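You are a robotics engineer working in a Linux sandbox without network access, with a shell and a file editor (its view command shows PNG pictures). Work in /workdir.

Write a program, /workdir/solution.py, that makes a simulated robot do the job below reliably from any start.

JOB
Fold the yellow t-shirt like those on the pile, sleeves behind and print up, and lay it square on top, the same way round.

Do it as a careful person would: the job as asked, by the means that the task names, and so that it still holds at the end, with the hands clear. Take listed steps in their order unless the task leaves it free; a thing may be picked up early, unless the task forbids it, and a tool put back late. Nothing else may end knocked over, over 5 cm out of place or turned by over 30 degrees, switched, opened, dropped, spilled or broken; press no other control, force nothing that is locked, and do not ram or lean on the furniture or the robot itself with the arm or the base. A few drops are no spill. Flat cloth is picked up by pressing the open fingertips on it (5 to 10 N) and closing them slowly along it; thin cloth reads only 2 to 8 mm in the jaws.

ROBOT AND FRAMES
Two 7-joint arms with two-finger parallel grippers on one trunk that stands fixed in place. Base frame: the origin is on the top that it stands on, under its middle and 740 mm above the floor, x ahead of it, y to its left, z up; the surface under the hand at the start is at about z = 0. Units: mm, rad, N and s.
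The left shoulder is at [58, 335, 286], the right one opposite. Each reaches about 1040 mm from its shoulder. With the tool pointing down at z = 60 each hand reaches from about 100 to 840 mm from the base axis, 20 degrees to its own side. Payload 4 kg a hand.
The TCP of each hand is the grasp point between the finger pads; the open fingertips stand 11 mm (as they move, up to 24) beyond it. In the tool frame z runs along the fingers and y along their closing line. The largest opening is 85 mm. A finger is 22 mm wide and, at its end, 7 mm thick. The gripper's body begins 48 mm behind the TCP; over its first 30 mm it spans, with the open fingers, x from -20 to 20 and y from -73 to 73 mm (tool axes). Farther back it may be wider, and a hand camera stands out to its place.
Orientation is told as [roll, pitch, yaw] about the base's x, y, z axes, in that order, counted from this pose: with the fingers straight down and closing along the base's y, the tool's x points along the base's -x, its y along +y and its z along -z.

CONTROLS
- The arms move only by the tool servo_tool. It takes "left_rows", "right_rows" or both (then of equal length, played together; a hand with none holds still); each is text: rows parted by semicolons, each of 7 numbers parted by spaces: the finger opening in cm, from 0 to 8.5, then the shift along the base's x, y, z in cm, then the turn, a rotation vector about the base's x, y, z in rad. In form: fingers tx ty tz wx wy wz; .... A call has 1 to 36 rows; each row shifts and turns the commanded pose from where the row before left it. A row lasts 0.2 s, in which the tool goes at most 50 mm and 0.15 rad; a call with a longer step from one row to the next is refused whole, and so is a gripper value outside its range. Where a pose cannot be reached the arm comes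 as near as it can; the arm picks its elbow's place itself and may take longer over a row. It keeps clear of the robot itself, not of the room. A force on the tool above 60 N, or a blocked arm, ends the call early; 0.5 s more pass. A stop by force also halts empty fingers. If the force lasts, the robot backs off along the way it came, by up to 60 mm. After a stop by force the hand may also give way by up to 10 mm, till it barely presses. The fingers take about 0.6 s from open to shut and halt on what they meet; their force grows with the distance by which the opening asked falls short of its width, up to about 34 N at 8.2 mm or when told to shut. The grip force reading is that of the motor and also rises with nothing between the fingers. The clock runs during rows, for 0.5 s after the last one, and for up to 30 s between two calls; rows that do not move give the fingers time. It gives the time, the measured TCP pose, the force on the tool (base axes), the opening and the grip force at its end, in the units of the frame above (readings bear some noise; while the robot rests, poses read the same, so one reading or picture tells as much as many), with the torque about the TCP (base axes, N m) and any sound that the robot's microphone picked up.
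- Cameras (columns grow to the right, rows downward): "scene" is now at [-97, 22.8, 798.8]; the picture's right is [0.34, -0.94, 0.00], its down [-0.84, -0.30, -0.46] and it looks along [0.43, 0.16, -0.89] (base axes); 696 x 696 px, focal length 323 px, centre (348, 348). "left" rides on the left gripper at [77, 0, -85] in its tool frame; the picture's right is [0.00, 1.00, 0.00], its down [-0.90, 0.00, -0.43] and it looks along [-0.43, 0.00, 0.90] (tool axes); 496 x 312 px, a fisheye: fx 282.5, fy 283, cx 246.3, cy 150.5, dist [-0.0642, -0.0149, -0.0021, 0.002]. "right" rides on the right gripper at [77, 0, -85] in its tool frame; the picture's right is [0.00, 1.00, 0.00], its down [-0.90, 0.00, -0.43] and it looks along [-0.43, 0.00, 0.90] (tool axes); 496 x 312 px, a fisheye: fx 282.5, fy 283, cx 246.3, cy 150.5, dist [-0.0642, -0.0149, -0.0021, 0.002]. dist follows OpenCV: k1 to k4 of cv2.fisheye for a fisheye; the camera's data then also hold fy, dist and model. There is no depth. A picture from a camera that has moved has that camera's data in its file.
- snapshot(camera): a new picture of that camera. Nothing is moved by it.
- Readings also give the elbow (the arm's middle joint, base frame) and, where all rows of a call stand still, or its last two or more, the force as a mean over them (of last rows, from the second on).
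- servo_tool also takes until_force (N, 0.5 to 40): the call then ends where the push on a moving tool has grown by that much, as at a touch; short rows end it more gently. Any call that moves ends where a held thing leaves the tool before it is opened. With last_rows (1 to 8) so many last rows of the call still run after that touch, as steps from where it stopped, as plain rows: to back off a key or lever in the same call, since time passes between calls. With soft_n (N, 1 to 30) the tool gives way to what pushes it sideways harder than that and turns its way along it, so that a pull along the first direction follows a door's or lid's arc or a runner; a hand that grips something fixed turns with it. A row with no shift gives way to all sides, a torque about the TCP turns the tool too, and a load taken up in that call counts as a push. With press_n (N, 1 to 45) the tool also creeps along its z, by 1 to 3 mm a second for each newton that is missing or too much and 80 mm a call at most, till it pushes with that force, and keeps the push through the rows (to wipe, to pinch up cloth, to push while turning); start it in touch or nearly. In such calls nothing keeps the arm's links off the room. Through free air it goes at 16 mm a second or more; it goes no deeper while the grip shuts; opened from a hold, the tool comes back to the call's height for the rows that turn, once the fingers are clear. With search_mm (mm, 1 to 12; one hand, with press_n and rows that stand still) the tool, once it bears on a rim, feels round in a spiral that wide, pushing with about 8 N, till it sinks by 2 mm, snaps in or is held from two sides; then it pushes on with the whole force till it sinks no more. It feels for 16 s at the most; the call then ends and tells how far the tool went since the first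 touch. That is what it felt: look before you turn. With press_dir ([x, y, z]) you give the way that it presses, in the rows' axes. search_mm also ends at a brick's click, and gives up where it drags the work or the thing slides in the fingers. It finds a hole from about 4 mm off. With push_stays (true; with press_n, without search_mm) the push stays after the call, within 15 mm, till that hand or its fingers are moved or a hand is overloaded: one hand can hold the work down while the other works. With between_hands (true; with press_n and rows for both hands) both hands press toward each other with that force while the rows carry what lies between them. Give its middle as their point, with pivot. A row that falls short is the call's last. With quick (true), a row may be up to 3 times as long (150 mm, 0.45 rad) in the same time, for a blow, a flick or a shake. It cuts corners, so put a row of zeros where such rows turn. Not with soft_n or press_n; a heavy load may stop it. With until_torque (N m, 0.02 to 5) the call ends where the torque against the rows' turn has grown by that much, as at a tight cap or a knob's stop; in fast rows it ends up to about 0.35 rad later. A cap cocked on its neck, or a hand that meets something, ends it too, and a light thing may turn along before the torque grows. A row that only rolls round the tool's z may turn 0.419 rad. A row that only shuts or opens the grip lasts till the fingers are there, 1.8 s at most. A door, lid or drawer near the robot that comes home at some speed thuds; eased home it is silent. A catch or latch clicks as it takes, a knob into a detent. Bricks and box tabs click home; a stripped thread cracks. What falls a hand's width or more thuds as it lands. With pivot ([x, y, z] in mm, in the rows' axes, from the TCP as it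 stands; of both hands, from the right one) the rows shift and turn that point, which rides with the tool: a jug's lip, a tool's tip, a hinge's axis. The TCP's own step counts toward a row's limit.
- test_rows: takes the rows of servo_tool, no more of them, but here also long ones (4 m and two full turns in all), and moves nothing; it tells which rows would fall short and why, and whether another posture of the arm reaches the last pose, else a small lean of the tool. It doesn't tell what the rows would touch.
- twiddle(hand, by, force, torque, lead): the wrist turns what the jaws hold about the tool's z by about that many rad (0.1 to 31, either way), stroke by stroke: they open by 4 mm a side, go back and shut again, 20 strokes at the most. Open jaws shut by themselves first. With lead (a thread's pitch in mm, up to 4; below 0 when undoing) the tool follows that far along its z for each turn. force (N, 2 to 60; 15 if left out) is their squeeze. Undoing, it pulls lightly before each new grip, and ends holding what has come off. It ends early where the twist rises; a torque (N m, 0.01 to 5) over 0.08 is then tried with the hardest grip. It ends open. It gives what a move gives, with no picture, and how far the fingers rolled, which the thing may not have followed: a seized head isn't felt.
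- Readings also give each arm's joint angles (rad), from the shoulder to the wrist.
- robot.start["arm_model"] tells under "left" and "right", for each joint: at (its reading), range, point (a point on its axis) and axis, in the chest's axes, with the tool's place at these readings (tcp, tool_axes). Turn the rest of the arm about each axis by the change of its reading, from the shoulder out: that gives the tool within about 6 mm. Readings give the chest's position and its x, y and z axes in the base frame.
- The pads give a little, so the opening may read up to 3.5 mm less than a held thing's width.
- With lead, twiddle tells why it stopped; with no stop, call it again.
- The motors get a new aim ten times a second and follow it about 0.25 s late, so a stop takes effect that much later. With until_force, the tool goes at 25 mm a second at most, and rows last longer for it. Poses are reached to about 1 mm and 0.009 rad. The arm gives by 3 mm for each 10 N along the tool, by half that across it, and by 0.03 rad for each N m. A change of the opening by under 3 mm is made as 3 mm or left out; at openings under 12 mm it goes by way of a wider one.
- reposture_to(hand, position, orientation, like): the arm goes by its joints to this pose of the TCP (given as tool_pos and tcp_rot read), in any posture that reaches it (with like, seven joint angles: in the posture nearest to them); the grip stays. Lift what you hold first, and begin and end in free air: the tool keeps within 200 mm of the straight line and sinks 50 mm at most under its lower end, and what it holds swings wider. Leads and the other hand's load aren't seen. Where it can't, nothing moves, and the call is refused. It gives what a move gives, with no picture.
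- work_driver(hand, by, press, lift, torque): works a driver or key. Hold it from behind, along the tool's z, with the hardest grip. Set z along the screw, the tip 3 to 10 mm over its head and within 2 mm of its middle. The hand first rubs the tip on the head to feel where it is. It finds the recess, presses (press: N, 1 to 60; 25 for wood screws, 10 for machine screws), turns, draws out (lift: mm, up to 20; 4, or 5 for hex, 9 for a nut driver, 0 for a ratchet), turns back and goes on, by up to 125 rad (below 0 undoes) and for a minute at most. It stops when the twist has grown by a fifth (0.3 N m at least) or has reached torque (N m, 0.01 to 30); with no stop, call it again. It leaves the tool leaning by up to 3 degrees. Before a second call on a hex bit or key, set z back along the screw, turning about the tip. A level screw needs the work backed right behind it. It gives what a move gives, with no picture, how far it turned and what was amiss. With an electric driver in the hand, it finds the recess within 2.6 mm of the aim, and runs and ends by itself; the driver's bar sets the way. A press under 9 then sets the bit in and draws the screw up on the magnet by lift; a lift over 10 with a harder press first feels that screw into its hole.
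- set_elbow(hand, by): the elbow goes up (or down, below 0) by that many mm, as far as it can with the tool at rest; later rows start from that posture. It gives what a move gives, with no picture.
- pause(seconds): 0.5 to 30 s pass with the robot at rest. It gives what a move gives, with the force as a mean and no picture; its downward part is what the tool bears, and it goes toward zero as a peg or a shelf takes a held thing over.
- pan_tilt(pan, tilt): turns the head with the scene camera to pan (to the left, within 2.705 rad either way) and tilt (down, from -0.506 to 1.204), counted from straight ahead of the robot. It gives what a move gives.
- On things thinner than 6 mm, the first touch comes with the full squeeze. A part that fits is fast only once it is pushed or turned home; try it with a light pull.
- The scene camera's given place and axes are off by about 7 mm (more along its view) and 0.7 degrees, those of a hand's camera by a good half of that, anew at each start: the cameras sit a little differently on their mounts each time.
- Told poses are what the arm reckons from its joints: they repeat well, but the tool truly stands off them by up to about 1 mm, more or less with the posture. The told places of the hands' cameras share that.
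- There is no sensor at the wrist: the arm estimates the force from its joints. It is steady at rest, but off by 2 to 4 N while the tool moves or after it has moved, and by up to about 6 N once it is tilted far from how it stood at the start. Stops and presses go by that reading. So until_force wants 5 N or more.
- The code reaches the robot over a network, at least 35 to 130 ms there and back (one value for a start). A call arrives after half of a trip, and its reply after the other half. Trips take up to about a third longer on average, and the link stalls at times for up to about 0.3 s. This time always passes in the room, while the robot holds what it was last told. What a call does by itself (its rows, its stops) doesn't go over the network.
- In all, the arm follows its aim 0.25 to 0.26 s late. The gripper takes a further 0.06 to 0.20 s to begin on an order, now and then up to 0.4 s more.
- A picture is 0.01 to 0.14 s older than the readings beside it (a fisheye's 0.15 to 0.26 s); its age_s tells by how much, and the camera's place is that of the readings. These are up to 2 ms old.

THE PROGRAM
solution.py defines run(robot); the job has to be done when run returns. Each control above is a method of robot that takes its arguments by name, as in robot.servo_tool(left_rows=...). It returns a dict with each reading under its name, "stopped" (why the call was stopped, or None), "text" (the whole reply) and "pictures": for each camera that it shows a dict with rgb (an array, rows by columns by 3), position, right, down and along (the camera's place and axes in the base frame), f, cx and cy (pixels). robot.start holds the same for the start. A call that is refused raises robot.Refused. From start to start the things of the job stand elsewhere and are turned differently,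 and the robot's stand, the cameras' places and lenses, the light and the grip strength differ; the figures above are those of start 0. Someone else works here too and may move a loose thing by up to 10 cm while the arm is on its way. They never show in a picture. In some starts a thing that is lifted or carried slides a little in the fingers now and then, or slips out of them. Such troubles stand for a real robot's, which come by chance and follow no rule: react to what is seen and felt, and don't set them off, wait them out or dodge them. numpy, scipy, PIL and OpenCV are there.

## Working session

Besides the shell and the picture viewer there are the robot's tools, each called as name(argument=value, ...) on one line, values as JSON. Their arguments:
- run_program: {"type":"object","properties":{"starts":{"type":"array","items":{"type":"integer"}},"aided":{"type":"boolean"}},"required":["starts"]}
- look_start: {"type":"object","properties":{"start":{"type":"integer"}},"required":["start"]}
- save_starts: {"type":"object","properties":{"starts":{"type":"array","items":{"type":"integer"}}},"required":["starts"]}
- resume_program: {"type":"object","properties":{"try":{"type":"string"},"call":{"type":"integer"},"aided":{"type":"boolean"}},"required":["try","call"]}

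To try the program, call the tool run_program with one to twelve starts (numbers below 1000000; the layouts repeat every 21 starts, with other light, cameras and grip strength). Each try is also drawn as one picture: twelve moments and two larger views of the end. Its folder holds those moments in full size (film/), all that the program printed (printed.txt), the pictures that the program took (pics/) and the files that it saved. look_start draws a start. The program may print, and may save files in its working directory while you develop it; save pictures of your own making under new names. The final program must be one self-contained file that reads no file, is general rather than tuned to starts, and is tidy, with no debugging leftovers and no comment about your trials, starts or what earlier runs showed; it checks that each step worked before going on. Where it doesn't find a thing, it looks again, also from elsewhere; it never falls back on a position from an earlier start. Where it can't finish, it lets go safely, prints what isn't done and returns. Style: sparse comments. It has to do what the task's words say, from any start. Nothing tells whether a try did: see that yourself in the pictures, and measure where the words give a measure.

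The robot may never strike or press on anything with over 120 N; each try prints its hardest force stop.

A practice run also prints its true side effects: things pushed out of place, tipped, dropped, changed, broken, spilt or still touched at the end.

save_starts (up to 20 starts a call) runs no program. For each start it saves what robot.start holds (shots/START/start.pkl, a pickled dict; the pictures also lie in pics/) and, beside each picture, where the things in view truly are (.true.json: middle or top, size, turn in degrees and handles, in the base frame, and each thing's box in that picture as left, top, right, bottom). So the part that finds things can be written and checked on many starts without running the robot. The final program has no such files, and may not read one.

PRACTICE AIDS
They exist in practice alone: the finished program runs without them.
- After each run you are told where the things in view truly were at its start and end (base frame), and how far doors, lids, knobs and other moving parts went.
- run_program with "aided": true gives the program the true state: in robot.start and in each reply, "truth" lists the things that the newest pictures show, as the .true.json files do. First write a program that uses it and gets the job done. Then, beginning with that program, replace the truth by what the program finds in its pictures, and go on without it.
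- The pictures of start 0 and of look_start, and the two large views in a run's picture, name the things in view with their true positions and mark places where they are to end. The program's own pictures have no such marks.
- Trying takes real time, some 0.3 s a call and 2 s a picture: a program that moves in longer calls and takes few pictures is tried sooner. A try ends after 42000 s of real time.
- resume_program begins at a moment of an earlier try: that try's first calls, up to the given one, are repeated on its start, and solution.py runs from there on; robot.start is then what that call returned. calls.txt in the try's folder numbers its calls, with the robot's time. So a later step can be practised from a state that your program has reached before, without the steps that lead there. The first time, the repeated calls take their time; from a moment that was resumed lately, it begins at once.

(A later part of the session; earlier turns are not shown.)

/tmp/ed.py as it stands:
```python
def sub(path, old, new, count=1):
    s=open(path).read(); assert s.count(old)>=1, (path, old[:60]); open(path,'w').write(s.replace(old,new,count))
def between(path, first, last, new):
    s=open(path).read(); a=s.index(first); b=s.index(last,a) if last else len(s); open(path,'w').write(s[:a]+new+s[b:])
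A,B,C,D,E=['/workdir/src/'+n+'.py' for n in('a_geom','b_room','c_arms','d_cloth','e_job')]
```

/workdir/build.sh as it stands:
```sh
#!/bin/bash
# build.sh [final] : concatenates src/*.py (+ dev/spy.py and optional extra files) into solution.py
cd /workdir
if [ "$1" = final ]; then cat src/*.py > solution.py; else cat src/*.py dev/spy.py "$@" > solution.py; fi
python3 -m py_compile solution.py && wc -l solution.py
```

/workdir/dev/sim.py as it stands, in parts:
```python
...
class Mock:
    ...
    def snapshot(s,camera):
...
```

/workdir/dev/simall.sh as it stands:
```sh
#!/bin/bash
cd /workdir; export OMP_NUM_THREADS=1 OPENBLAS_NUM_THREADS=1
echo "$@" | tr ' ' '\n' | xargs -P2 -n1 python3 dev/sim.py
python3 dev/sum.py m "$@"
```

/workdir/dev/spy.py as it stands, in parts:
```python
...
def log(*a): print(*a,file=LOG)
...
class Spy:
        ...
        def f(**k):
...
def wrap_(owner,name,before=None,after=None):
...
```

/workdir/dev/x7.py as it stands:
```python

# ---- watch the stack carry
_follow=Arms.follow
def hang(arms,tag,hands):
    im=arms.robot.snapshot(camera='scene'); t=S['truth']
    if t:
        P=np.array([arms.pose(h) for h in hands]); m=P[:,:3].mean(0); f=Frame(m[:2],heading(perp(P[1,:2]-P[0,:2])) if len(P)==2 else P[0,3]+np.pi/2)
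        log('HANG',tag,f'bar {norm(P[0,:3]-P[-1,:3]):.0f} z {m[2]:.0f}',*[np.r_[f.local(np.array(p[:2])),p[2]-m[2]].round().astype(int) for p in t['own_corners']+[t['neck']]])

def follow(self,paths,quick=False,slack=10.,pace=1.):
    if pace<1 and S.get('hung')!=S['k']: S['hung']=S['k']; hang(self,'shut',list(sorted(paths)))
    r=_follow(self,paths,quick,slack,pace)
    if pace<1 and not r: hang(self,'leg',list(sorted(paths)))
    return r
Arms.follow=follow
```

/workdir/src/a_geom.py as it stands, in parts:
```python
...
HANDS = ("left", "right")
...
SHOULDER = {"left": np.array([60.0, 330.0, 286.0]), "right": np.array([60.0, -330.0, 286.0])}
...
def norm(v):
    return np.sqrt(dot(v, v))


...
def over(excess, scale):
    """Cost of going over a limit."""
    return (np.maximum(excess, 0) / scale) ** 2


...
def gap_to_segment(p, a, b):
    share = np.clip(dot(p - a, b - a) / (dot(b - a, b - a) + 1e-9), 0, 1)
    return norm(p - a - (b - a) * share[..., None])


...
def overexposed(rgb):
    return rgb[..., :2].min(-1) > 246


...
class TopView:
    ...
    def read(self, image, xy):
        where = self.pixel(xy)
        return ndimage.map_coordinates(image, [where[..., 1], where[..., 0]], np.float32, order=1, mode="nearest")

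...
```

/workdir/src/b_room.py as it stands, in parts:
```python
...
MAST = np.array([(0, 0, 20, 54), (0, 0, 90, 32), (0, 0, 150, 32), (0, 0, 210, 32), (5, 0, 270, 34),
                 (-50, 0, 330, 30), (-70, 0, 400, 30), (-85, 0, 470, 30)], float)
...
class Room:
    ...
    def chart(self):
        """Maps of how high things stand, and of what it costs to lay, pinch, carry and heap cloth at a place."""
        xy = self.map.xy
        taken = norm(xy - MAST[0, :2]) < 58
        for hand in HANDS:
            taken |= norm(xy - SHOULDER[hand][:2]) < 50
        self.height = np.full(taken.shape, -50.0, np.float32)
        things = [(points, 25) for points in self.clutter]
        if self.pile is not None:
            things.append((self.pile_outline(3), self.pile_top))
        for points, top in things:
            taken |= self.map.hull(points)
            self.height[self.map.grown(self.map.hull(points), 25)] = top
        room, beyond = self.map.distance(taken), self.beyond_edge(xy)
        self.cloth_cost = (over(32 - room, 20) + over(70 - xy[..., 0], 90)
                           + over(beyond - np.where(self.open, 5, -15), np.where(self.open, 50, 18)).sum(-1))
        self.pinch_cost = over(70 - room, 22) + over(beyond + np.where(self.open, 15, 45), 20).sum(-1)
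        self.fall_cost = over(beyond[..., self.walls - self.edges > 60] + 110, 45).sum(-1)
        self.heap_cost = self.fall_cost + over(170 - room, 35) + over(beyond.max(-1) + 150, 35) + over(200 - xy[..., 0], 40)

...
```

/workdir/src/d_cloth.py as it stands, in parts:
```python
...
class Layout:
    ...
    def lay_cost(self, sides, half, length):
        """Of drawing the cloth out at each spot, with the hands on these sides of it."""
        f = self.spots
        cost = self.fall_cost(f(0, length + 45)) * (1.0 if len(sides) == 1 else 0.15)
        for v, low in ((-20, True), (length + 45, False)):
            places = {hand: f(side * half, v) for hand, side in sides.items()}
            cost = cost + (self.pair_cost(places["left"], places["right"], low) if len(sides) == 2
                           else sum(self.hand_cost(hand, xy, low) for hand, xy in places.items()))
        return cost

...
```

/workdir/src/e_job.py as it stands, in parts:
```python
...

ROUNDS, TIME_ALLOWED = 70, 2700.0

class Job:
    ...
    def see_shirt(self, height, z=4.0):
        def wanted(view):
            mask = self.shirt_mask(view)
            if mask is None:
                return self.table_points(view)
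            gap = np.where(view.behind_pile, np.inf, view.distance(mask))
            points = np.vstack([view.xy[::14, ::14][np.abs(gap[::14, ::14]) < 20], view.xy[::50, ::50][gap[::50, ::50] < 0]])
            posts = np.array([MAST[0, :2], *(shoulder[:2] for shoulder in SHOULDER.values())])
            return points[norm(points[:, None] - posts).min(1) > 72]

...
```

View /workdir/v/a.png

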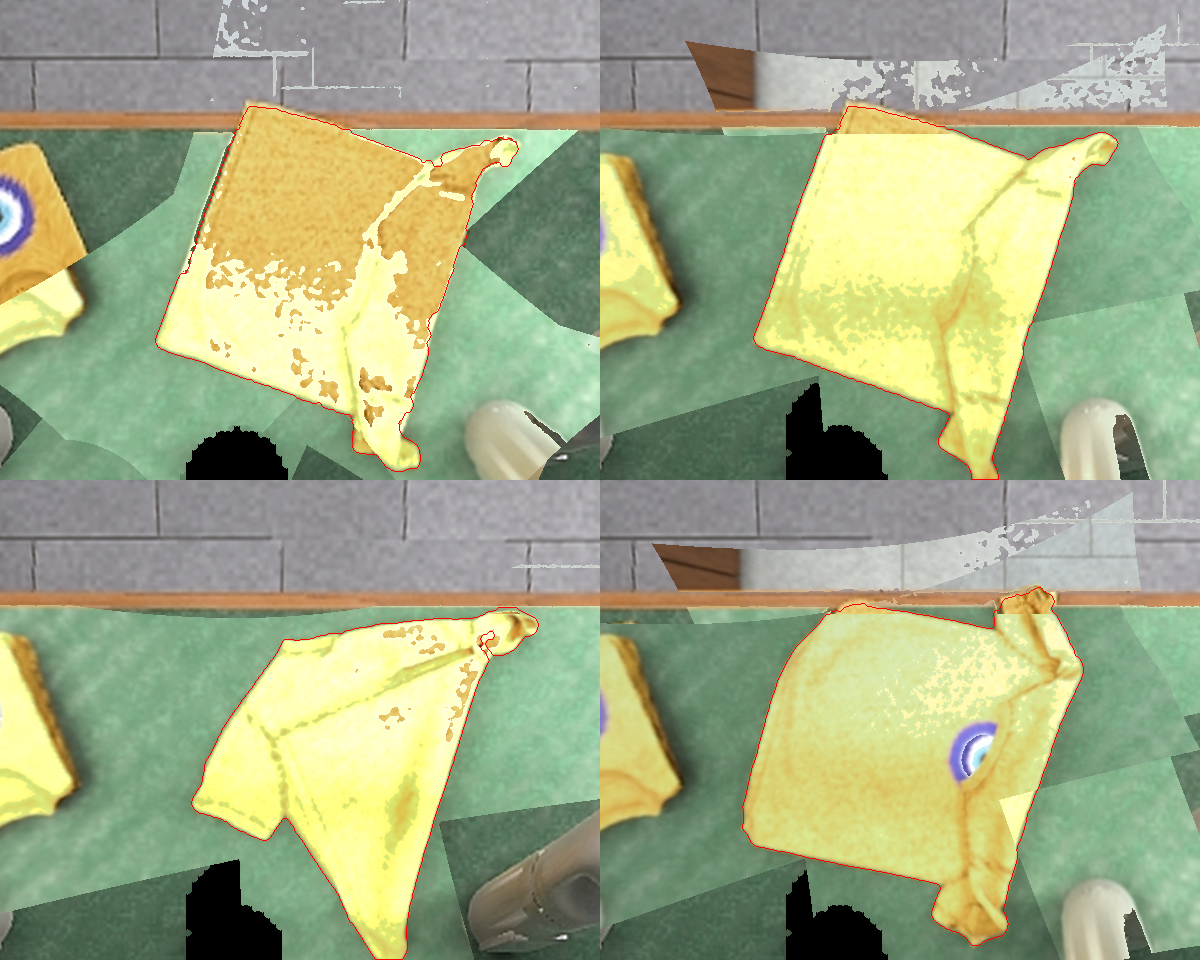

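```bash
cd /workdir && sed -n 1,20p src/a_geom.py; sed -n '/^def over(/,/^def overexposed/p' src/a_geom.py | head -70; sed -n 1,56p src/b_room.py
```

```text
"""Spread the crumpled t-shirt face down, fold it like those on the pile and lay it on top.

Lengths are in mm, in the base frame. A hand's pose is the array
[x, y, z of the fingertips, heading of the hand's camera side, lean x, lean y, opening],
where the lean is the way the fingers point, times their angle from straight down.
"""
import collections
import contextlib
import itertools

import cv2
import numpy as np
from scipy import ndimage, optimize
from scipy.spatial.transform import Rotation

HANDS = ("left", "right")
OTHER = {"left": "right", "right": "left"}
SENSE = {"left": -1, "right": 1}
SHOULDER = {"left": np.array([60.0, 330.0, 286.0]), "right": np.array([60.0, -330.0, 286.0])}
UPPER_ARM, FOREARM, HAND, TIP = 421.0, 314.0, 334.0, 24.0
def over(excess, scale):
    """Cost of going over a limit."""
    return (np.maximum(excess, 0) / scale) ** 2


def lifted(xy, z):
    xy = np.asarray(xy, float)
    return np.concatenate([xy, np.full(xy.shape[:-1] + (1,), float(z))], -1)


def grid(*axes):
    return np.stack(np.meshgrid(*axes, indexing="ij"), -1).reshape(-1, len(axes))


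def along_line(points, step):
    """Evenly spaced points on a polyline."""
    points = np.asarray(points, float)
    run = np.r_[0, np.cumsum(norm(np.diff(points, axis=0)))]
    at = np.arange(0, run[-1], step)
    return np.stack([np.interp(at, run, column) for column in points.T], -1)


def gap_to_segment(p, a, b):
    share = np.clip(dot(p - a, b - a) / (dot(b - a, b - a) + 1e-9), 0, 1)
    return norm(p - a - (b - a) * share[..., None])


class Frame:
    """A place and direction on the table, or an array of them; v runs toward the collar."""

    def __init__(self, origin, angle):
        self.origin, self.angle = np.asarray(origin, float), angle
        self.v = way(angle)
        self.u = perp(self.v)

    def __call__(self, u, v):
        return self.origin + self.u * u + self.v * v

    def __getitem__(self, index):
        return Frame(self.origin[index], self.angle[index])

    def world(self, uv):
        uv = np.asarray(uv, float)
        return self(uv[..., :1], uv[..., 1:])

    def local(self, xy):
        return np.stack([dot(xy - self.origin, self.u), dot(xy - self.origin, self.v)], -1)


# ---------------------------------------------------------------- arm model

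BALL_RADII = np.array([16, 16, 28, 28, 26, 26, 42, 42, 42, 48, 44, 46, 68, 52, 52, 62, 50, 50], float)
KEPT_RADII = BALL_RADII + np.r_[np.zeros(13), 8, 10, 12, 8, 8]
CAMERA, PALM, WRIST, ELBOW, MOVING = slice(4, 6), 6, 9, 12, 14
JOINT_STEP = 0.19


def pose(xy, z, yaw, opening=0.0, lean=(0.0, 0.0)):
    return np.array([xy[0], xy[1], z, yaw, lean[0], lean[1], opening], float)


def azimuth(hand, xy):
    return heading(np.asarray(xy)[..., :2] - SHOULDER[hand][:2])


def tool_axes(p):
    angle = norm(p[..., 4:6])[..., None]
    toward, side = unit(p[..., 4:6]), way(p[..., 3])
    part = dot(side, toward)[..., None]
    x = np.concatenate([side + toward * part * (np.cos(angle) - 1), part * np.sin(angle)], -1)


# ---------------------------------------------------------------- the room

MAST = np.array([(0, 0, 20, 54), (0, 0, 90, 32), (0, 0, 150, 32), (0, 0, 210, 32), (5, 0, 270, 34),
                 (-50, 0, 330, 30), (-70, 0, 400, 30), (-85, 0, 470, 30)], float)
BASES = {hand: np.array([(*SHOULDER[hand][:2], z, 52) for z in (30, 95, 160, 225, 286)]) for hand in HANDS}


class Room:
    """The table, what stands round it and what lies on it."""

    def __init__(self, pictures):
        view = TopView((-700, -1150), (1100, 1150), 0, 4)
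        for picture in pictures:
            view.add(picture)
        red, green = view.colours()
        greenish = (red < -0.12) & (green > 0.08) & (norm(view.xy - (250, 0)) < 400)
        if greenish.sum() < 2000:
            raise Stuck("the table is not in sight")
        unlike = np.hypot(red - np.median(red[greenish]), green - np.median(green[greenish]))
        felt = opened(unlike < 0.13, 2)
        parts = [part for part in pieces(felt, 600) if np.median(unlike[part]) < 0.075]
        centre, size, turn = cv2.minAreaRect(view.xy[np.any(parts, 0)])
        angle = np.radians(turn) + (size[0] < size[1]) * np.pi / 2
        self.normals = way(angle + np.arange(4) * np.pi / 2)
        self.edges = self.normals @ centre + np.tile([max(size), min(size)], 2) / 2
        corners = cv2.boxPoints((centre, size, turn))
        self.low, self.high = corners.min(0) - 80, corners.max(0) + 80

        # A long side counts as walled unless grey floor shows beyond it; a near wall takes on the felt's green.
        tint = [self.tint_beyond(view, green - red, side) for side in (1, 3)]
        self.open = np.array([False, tint[0] < tint[1] - 0.08, False, tint[1] < tint[0] - 0.08])
        self.walls = self.edges + np.where(self.open, 400, [100, 32, 100, 32])

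        bare = ~view.grown(view.quality == 0, 16) & (self.beyond_edge(view.xy).max(-1) < -14)
        for garment in pieces(view.yellow(), 250):
            bare &= ~view.grown(view.hull(view.xy[garment]), 30)
        coloured = bare & (unlike > 0.3) & (np.hypot(red, green) > 0.3)
        self.clutter = [view.xy[part] for part in pieces(view.grown(coloured, 12), 150)]

        self.map = TopView(self.low - 200, self.high + 200, 0, 10)
        self.pile = None
        self.chart()

    def beyond_edge(self, xy):
        return xy @ self.normals.T - self.edges

    def tint_beyond(self, view, greenness, side):
        band = Frame(self.normals[side] * self.edges[side], heading(self.normals[side]))
        places = band.world(grid(np.arange(-450, 450, 10), np.arange(50, 200, 10)))
        places = places[view.read(view.quality, places) > 0.01]
        return np.median(view.read(greenness, places)) if len(places) > 100 else np.nan

    def note_pile(self, pile, top):
        self.pile, self.pile_top = pile, top
```

```bash
cd /workdir && cat > /tmp/e3.py <<'EOF'
exec(open('/tmp/ed.py').read())
sub(B,'''for hand in HANDS}


class Room''','''for hand in HANDS}
POSTS = np.array([MAST[0, :2], *(SHOULDER[hand][:2] for hand in HANDS)])


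class Room''')
sub(B,'''        taken = norm(xy - MAST[0, :2]) < 58
        for hand in HANDS:
            taken |= norm(xy - SHOULDER[hand][:2]) < 50
''','''        taken = (norm(xy[..., None, :] - POSTS) < (58, 50, 50)).any(-1)
''')
sub(E,'''            posts = np.array([MAST[0, :2], *(shoulder[:2] for shoulder in SHOULDER.values())])
            return points[norm(points[:, None] - posts).min(1) > 72]''','''            return points[norm(points[:, None] - POSTS).min(1) > 72]''')
sub(D,'''(1.0 if len(sides) == 1 else 0.15)
''','''(1.0 if len(sides) == 1 else 0.15)
        hanging = f(-half - 30, length + 45), f(half + 30, length + 45)
        cost = cost + sum(over(90 - gap_to_segment(post, *hanging), 18) for post in POSTS)
''')
sub(E,"ROUNDS, TIME_ALLOWED = 70, 2700.0","ROUNDS, TIME_ALLOWED = 90, 3400.0")
EOF
python3 /tmp/e3.py; cat > dev/x9.py <<'EOF'

# ---- exposure probe
def probe(r,arms,name,*a):
    if name=='scene' or S.get('probes',0)>=2 or overexposed(r['raw']).mean()<.1: return
    S['probes']=S.get('probes',0)+1; m=[np.median(r['raw'])]
    for t in (.5,1,3):
        arms.robot.pause(seconds=t); m.append(np.median(arms.robot.snapshot(camera=name)['pictures'][name]['rgb']))
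    log('PROBE',name,m)
wrap_(Arms,'picture',after=probe)
LIMIT=9000
EOF
./build.sh dev/x7.py; time timeout 560 dev/simall.sh 16 10 6 2 2>&1 | cut -c1-300; for n in 16 10 6 2; do grep -h "^SPOT [0-9]" /tmp/m_start$n/log.txt | cut -c1-100; grep -A1 "== hem" /tmp/m_start$n/log.txt | grep LAY | head -2; done
```

```text
1899 solution.py
The shirt is not folded and on the pile: it lies on the pile, but not neatly
The shirt is not folded and on the pile: it lies on the pile, but not neatly
SPOT 38/999 [369. 379.] @-104 place 4 13 17 4 0 cpu 9
SPOT 53/53 [458. 314.] @-134 place 7 14 19 11 1 cpu 10
SPOT 34/53 [459. -14.] @136 place 5 4 20 1 4 cpu 8
SPOT 33/49 [502.  90.] @151 place 4 8 15 4 2 cpu 8
SPOT 32/48 [410.  21.] @106 place 4 5 17 4 2 cpu 6
LAY 12.3:[444.  -0.]@136 13.8:[364. 360.]@-104 17.1:[404.  40.]@106
LAY 12.3:[444.  -0.]@136 13.9:[364. 360.]@-104 21.1:[484. 100.]@151
SPOT 21/999 [545. 143.] @-166 place 2 8 5 4 2 cpu 8
SPOT 18/36 [391. 277.] @-106 place 3 5 6 3 0 cpu 2
SPOT 26/33 [476. 335.] @-121 place 2 16 6 0 1 cpu 4
SPOT 23/33 [371. 377.] @-106 place 3 12 6 2 0 cpu 2
SPOT 17/33 [524. 248.] @-151 place 1 6 6 4 0 cpu 5
SPOT 16/32 [480. -36.] @134 place 1 3 10 1 1 cpu 6
SPOT 19/31 [543.  48.] @149 place 2 4 10 3 0 cpu 6
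SPOT 33/31 [451. 437.] @-106 place 3 21 7 0 2 cpu 4
SPOT 23/31 [241. 277.] @-76 place 5 6 7 4 1 cpu 5
SPOT 17/31 [ 366. -122.] @89 place 4 2 8 1 1 cpu 5
LAY 5.3:[466. -22.]@134 6.0:[ 366. -102.]@89 6.7:[506. 238.]@-151
LAY 5.3:[466. -22.]@134 6.1:[ 366. -102.]@89 6.6:[506. 238.]@-151
SPOT 39/999 [ 63. -76.] @-30 place 9 17 6 3 4 cpu 4
SPOT 45/54 [ 130. -243.] @60 place 9 16 4 3 13 cpu 9
SPOT 47/54 [ 80. -46.] @0 place 15 23 5 1 3 cpu 3
SPOT 35/54 [150. -69.] @-60 place 17 4 12 2 2 cpu 8
SPOT 29/50 [ 305. -365.] @105 place 7 10 8 1 2 cpu 8
LAY 12.2:[ 300. -346.]@105 14.0:[160. -86.]@-60 19.2:[ 80. -86.]@-30
SPOT 43/999 [393. 477.] @-105 place 3 24 11 5 0 cpu 8
SPOT 52/58 [478. 415.] @-120 place 15 25 3 6 3 cpu 3
SPOT 35/58 [567. 193.] @165 place 3 6 16 6 4 cpu 8
SPOT 35/50 [545.  88.] @150 place 12 5 15 3 0 cpu 7
SPOT 47/50 [567. 423.] @-165 place 1 12 19 13 2 cpu 11
real	9m20.017s
user	0m0.009s
sys	0m0.002s
```

```bash
cd /workdir && pkill -f dev/sim.py; sed -i 's/gap_to_segment(post, \*hanging), 18)/gap_to_segment(post, *hanging), 14)/' src/d_cloth.py && ./build.sh dev/x7.py dev/x9.py && grep -c Traceback /tmp/m_start{16,10,6,2}/log.txt
```

```text
1909 solution.py
/tmp/m_start16/log.txt:0
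/tmp/m_start10/log.txt:0
/tmp/m_start6/log.txt:0
/tmp/m_start2/log.txt:0
```

run_program(starts=[296,302,305,306,307,308,312,313,314,310,300,301], aided=true)

```text
start 296: the program ran to its end; ended at 1624 s after 732 calls; force stops 0; side effects: none; picture: runs/027_start296/film.png
truly, at the start (base frame, mm): yellow souvenir t-shirt middle [298.0, 232.0, 26.0], its own corners (two of the hem, then the upper outer ends) [[315.0, 224.0, 1.0], [288.0, 285.0, 1.0], [270.0, 323.0, 5.0], [356.0, 152.0, 1.0]], the middle of its top edge [311.0, 346.0, 1.0], 24% lying open; folded yellow t-shirt middle [245.0, -82.0, 31.0], turned -70.0 degrees; folded yellow t-shirt middle [247.0, -88.0, 10.0], turned -73.0 degrees; cord bracelet bundle middle [570.0, -110.0, 17.0], turned -84.0 degrees
truly, at the end (base frame, mm): yellow souvenir t-shirt middle [235.0, -80.0, 55.0], its own corners (two of the hem, then the upper outer ends) [[299.0, -1.0, 46.0], [333.0, -118.0, 53.0], [305.0, -56.0, 57.0], [257.0, 2.0, 51.0]], the middle of its top edge [345.0, -39.0, 43.0], 29% lying open; cord bracelet bundle middle [570.0, -270.0, 17.0], turned -98.0 degrees; cord bracelet bundle middle [570.0, -110.0, 17.0], turned -84.0 degrees; folded yellow t-shirt middle [245.0, -82.0, 31.0], turned -70.0 degrees; folded yellow t-shirt middle [247.0, -88.0, 10.0], turned -73.0 degrees

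start 302: the program ran to its end; ended at 1778 s after 871 calls; force stops 0; side effects: none; picture: runs/027_start302/film.png
truly, at the start (base frame, mm): yellow souvenir t-shirt middle [226.0, -253.0, 26.0], its own corners (two of the hem, then the upper outer ends) [[242.0, -263.0, 1.0], [219.0, -200.0, 1.0], [204.0, -161.0, 5.0], [278.0, -337.0, 1.0]], the middle of its top edge [246.0, -140.0, 1.0], 24% lying open; cord bracelet bundle middle [520.0, -560.0, 17.0], turned -84.0 degrees; cord bracelet bundle middle [520.0, -720.0, 17.0], turned -98.0 degrees
truly, at the end (base frame, mm): yellow souvenir t-shirt middle [410.0, -204.0, 19.0], its own corners (two of the hem, then the upper outer ends) [[456.0, -346.0, 7.0], [398.0, -336.0, 1.0], [467.0, -269.0, 46.0], [406.0, -114.0, 3.0]], the middle of its top edge [404.0, -57.0, 25.0], 37% lying open; cord bracelet bundle middle [520.0, -560.0, 17.0], turned -84.0 degrees; cord bracelet bundle middle [520.0, -720.0, 17.0], turned -98.0 degrees; folded yellow t-shirt middle [71.0, -543.0, 31.0], turned -106.0 degrees; folded yellow t-shirt middle [67.0, -551.0, 10.0], turned -109.0 degrees
The shirt is not folded and on the pile: dev time limit

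start 305: the program ran to its end; ended at 897 s after 409 calls; force stops 0; side effects: none; picture: runs/027_start305/film.png
truly, at the start (base frame, mm): yellow souvenir t-shirt middle [294.0, 212.0, 26.0], its own corners (two of the hem, then the upper outer ends) [[309.0, 200.0, 1.0], [292.0, 265.0, 1.0], [280.0, 305.0, 5.0], [338.0, 123.0, 1.0]], the middle of its top edge [324.0, 323.0, 1.0], 24% lying open; folded yellow t-shirt middle [221.0, -80.0, 31.0], turned -90.0 degrees; folded yellow t-shirt middle [220.0, -90.0, 10.0], turned -93.0 degrees; cord bracelet bundle middle [570.0, -110.0, 17.0], turned -84.0 degrees; cord bracelet bundle middle [570.0, -270.0, 17.0], turned -98.0 degrees
truly, at the end (base frame, mm): yellow souvenir t-shirt middle [201.0, -78.0, 57.0], its own corners (two of the hem, then the upper outer ends) [[268.0, -55.0, 48.0], [279.0, -93.0, 45.0], [241.0, -115.0, 56.0], [261.0, -77.0, 59.0]], the middle of its top edge [317.0, -79.0, 45.0], 26% lying open; cord bracelet bundle middle [570.0, -270.0, 17.0], turned -98.0 degrees; cord bracelet bundle middle [570.0, -110.0, 17.0], turned -84.0 degrees; folded yellow t-shirt middle [221.0, -80.0, 31.0], turned -90.0 degrees; folded yellow t-shirt middle [220.0, -90.0, 10.0], turned -93.0 degrees

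start 306: the program ran to its end; ended at 1149 s after 544 calls; force stops 0; side effects: none; picture: runs/027_start306/film.png
truly, at the start (base frame, mm): yellow souvenir t-shirt middle [139.0, 125.0, 26.0], its own corners (two of the hem, then the upper outer ends) [[121.0, 131.0, 1.0], [157.0, 75.0, 1.0], [180.0, 39.0, 5.0], [71.0, 196.0, 1.0]], the middle of its top edge [143.0, 10.0, 1.0], 24% lying open; folded yellow t-shirt middle [305.0, 405.0, 31.0], turned 89.0 degrees; folded yellow t-shirt middle [306.0, 415.0, 10.0], turned 86.0 degrees
truly, at the end (base frame, mm): yellow souvenir t-shirt middle [323.0, 400.0, 55.0], its own corners (two of the hem, then the upper outer ends) [[242.0, 389.0, 47.0], [245.0, 429.0, 47.0], [290.0, 452.0, 51.0], [275.0, 391.0, 65.0]], the middle of its top edge [211.0, 409.0, 43.0], 26% lying open; folded yellow t-shirt middle [305.0, 405.0, 31.0], turned 89.0 degrees; folded yellow t-shirt middle [306.0, 415.0, 10.0], turned 86.0 degrees

start 307: the program ran to its end; ended at 1714 s after 780 calls; force stops 0; side effects: none; picture: runs/027_start307/film.png
truly, at the start (base frame, mm): yellow souvenir t-shirt middle [278.0, 80.0, 26.0], its own corners (two of the hem, then the upper outer ends) [[295.0, 71.0, 1.0], [269.0, 133.0, 1.0], [252.0, 171.0, 5.0], [333.0, -2.0, 1.0]], the middle of its top edge [293.0, 194.0, 1.0], 24% lying open; folded yellow t-shirt middle [264.0, -134.0, 31.0], turned -105.0 degrees; cord bracelet bundle middle [570.0, -210.0, 17.0], turned -84.0 degrees; folded yellow t-shirt middle [259.0, -142.0, 10.0], turned -108.0 degrees; cord bracelet bundle middle [570.0, -370.0, 17.0], turned -98.0 degrees
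truly, at the end (base frame, mm): yellow souvenir t-shirt middle [354.0, 190.0, 5.0], its own corners (two of the hem, then the upper outer ends) [[473.0, -48.0, 2.0], [628.0, 212.0, 10.0], [349.0, 388.0, 1.0], [198.0, 88.0, 1.0]], the middle of its top edge [184.0, 286.0, 2.0], 93% lying open; cord bracelet bundle middle [570.0, -370.0, 17.0], turned -98.0 degrees; cord bracelet bundle middle [570.0, -210.0, 17.0], turned -84.0 degrees; folded yellow t-shirt middle [263.0, -134.0, 31.0], turned -105.0 degrees; folded yellow t-shirt middle [259.0, -142.0, 10.0], turned -108.0 degrees
The shirt is not folded and on the pile: dev time limit

start 308: the program ran to its end; ended at 1029 s after 495 calls; force stops 0; side effects: none; picture: runs/027_start308/film.png
truly, at the start (base frame, mm): yellow souvenir t-shirt middle [255.0, 95.0, 26.0], its own corners (two of the hem, then the upper outer ends) [[240.0, 107.0, 1.0], [252.0, 41.0, 1.0], [260.0, 0.0, 5.0], [218.0, 186.0, 1.0]], the middle of its top edge [215.0, -13.0, 1.0], 24% lying open; folded yellow t-shirt middle [296.0, 380.0, 31.0], turned 75.0 degrees; folded yellow t-shirt middle [300.0, 388.0, 10.0], turned 72.0 degrees
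truly, at the end (base frame, mm): yellow souvenir t-shirt middle [317.0, 370.0, 54.0], its own corners (two of the hem, then the upper outer ends) [[215.0, 368.0, 51.0], [262.0, 396.0, 50.0], [300.0, 414.0, 51.0], [254.0, 327.0, 54.0]], the middle of its top edge [204.0, 409.0, 43.0], 28% lying open; folded yellow t-shirt middle [296.0, 380.0, 31.0], turned 75.0 degrees; folded yellow t-shirt middle [300.0, 388.0, 10.0], turned 72.0 degrees

start 312: the program ran to its end; ended at 396 s after 212 calls; force stops 0; side effects: none; picture: runs/027_start312/film.png
truly, at the start (base frame, mm): yellow souvenir t-shirt middle [127.0, 113.0, 26.0], its own corners (two of the hem, then the upper outer ends) [[108.0, 113.0, 1.0], [159.0, 70.0, 1.0], [192.0, 44.0, 5.0], [40.0, 159.0, 1.0]], the middle of its top edge [166.0, 5.0, 1.0], 24% lying open; folded yellow t-shirt middle [293.0, 411.0, 31.0], turned 90.0 degrees; folded yellow t-shirt middle [294.0, 421.0, 10.0], turned 87.0 degrees
truly, at the end (base frame, mm): yellow souvenir t-shirt middle [314.0, 419.0, 54.0], its own corners (two of the hem, then the upper outer ends) [[220.0, 381.0, 45.0], [223.0, 454.0, 52.0], [296.0, 482.0, 51.0], [279.0, 373.0, 51.0]], the middle of its top edge [198.0, 429.0, 43.0], 27% lying open; folded yellow t-shirt middle [293.0, 411.0, 31.0], turned 90.0 degrees; folded yellow t-shirt middle [294.0, 421.0, 10.0], turned 87.0 degrees

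start 313: the program ran to its end; ended at 715 s after 380 calls; force stops 1, the hardest at 65 N; side effects: none; picture: runs/027_start313/film.png
truly, at the start (base frame, mm): yellow souvenir t-shirt middle [283.0, -197.0, 26.0], its own corners (two of the hem, then the upper outer ends) [[300.0, -204.0, 1.0], [268.0, -146.0, 1.0], [247.0, -109.0, 5.0], [347.0, -272.0, 1.0]], the middle of its top edge [285.0, -82.0, 1.0], 24% lying open; cord bracelet bundle middle [570.0, -510.0, 17.0], turned -84.0 degrees; cord bracelet bundle middle [570.0, -670.0, 17.0], turned -98.0 degrees; folded yellow t-shirt middle [242.0, -519.0, 31.0], turned -117.0 degrees; folded yellow t-shirt middle [235.0, -521.0, 10.0], turned -119.0 degrees
truly, at the end (base frame, mm): yellow souvenir t-shirt middle [236.0, -518.0, 55.0], its own corners (two of the hem, then the upper outer ends) [[328.0, -536.0, 43.0], [306.0, -607.0, 44.0], [281.0, -540.0, 47.0], [280.0, -527.0, 65.0]], the middle of its top edge [331.0, -569.0, 43.0], 26% lying open; folded yellow t-shirt middle [242.0, -519.0, 31.0], turned -117.0 degrees; folded yellow t-shirt middle [235.0, -521.0, 10.0], turned -119.0 degrees; cord bracelet bundle middle [570.0, -510.0, 17.0], turned -84.0 degrees; cord bracelet bundle middle [570.0, -670.0, 17.0], turned -98.0 degrees

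start 314: the program ran to its end; ended at 483 s after 228 calls; force stops 0; side effects: none; picture: runs/027_start314/film.png
truly, at the start (base frame, mm): yellow souvenir t-shirt middle [218.0, 147.0, 26.0], its own corners (two of the hem, then the upper outer ends) [[235.0, 138.0, 1.0], [208.0, 200.0, 1.0], [191.0, 238.0, 5.0], [275.0, 66.0, 1.0]], the middle of its top edge [232.0, 261.0, 1.0], 24% lying open; folded yellow t-shirt middle [248.0, -177.0, 31.0], turned -90.0 degrees; folded yellow t-shirt middle [247.0, -187.0, 10.0], turned -93.0 degrees; cord bracelet bundle middle [570.0, -210.0, 17.0], turned -84.0 degrees
truly, at the end (base frame, mm): yellow souvenir t-shirt middle [235.0, -178.0, 54.0], its own corners (two of the hem, then the upper outer ends) [[324.0, -108.0, 44.0], [312.0, -213.0, 54.0], [263.0, -146.0, 50.0], [257.0, -217.0, 60.0]], the middle of its top edge [352.0, -169.0, 43.0], 28% lying open; cord bracelet bundle middle [570.0, -370.0, 17.0], turned -98.0 degrees; cord bracelet bundle middle [570.0, -210.0, 17.0], turned -84.0 degrees; folded yellow t-shirt middle [248.0, -177.0, 31.0], turned -90.0 degrees; folded yellow t-shirt middle [247.0, -187.0, 10.0], turned -93.0 degrees

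start 310: the program ran to its end; ended at 1516 s after 649 calls; force stops 0; side effects: none; picture: runs/027_start310/film.png
truly, at the start (base frame, mm): yellow souvenir t-shirt middle [228.0, 211.0, 26.0], its own corners (two of the hem, then the upper outer ends) [[242.0, 198.0, 1.0], [233.0, 264.0, 1.0], [227.0, 306.0, 5.0], [260.0, 118.0, 1.0]], the middle of its top edge [273.0, 317.0, 1.0], 24% lying open; cord bracelet bundle middle [520.0, -160.0, 17.0], turned -84.0 degrees; folded yellow t-shirt middle [177.0, -148.0, 31.0], turned -88.0 degrees; folded yellow t-shirt middle [176.0, -156.0, 10.0], turned -91.0 degrees
truly, at the end (base frame, mm): yellow souvenir t-shirt middle [164.0, -149.0, 54.0], its own corners (two of the hem, then the upper outer ends) [[250.0, -102.0, 48.0], [248.0, -183.0, 51.0], [236.0, -157.0, 61.0], [165.0, -87.0, 53.0]], the middle of its top edge [279.0, -141.0, 43.0], 27% lying open; cord bracelet bundle middle [520.0, -320.0, 17.0], turned -98.0 degrees; cord bracelet bundle middle [520.0, -160.0, 17.0], turned -84.0 degrees; folded yellow t-shirt middle [177.0, -148.0, 31.0], turned -88.0 degrees; folded yellow t-shirt middle [176.0, -156.0, 10.0], turned -91.0 degrees

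start 300: the program ran to its end; ended at 517 s after 232 calls; force stops 0; side effects: none; picture: runs/027_start300/film.png
truly, at the start (base frame, mm): yellow souvenir t-shirt middle [186.0, -58.0, 26.0], its own corners (two of the hem, then the upper outer ends) [[169.0, -50.0, 1.0], [201.0, -109.0, 1.0], [221.0, -146.0, 5.0], [123.0, 18.0, 1.0]], the middle of its top edge [182.0, -173.0, 1.0], 24% lying open; folded yellow t-shirt middle [277.0, 283.0, 31.0], turned 111.0 degrees; folded yellow t-shirt middle [275.0, 290.0, 10.0], turned 109.0 degrees
truly, at the end (base frame, mm): yellow souvenir t-shirt middle [291.0, 292.0, 55.0], its own corners (two of the hem, then the upper outer ends) [[227.0, 215.0, 50.0], [205.0, 317.0, 46.0], [253.0, 333.0, 60.0], [238.0, 263.0, 56.0]], the middle of its top edge [181.0, 250.0, 43.0], 29% lying open; folded yellow t-shirt middle [277.0, 283.0, 31.0], turned 111.0 degrees; folded yellow t-shirt middle [275.0, 290.0, 10.0], turned 109.0 degrees

start 301: the program ran to its end; ended at 616 s after 280 calls; force stops 0; side effects: none; picture: runs/027_start301/film.png
truly, at the start (base frame, mm): yellow souvenir t-shirt middle [268.0, 259.0, 26.0], its own corners (two of the hem, then the upper outer ends) [[284.0, 249.0, 1.0], [262.0, 312.0, 1.0], [248.0, 352.0, 5.0], [318.0, 173.0, 1.0]], the middle of its top edge [291.0, 371.0, 1.0], 24% lying open; cord bracelet bundle middle [570.0, -110.0, 17.0], turned -84.0 degrees; folded yellow t-shirt middle [249.0, -75.0, 31.0], turned -108.0 degrees; folded yellow t-shirt middle [245.0, -81.0, 10.0], turned -110.0 degrees
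truly, at the end (base frame, mm): yellow souvenir t-shirt middle [241.0, -66.0, 55.0], its own corners (two of the hem, then the upper outer ends) [[322.0, -53.0, 45.0], [306.0, -113.0, 43.0], [296.0, -89.0, 64.0], [309.0, -28.0, 52.0]], the middle of its top edge [349.0, -91.0, 43.0], 27% lying open; cord bracelet bundle middle [570.0, -270.0, 17.0], turned -98.0 degrees; cord bracelet bundle middle [570.0, -110.0, 17.0], turned -84.0 degrees; folded yellow t-shirt middle [249.0, -75.0, 31.0], turned -108.0 degrees; folded yellow t-shirt middle [245.0, -81.0, 10.0], turned -110.0 degrees
```

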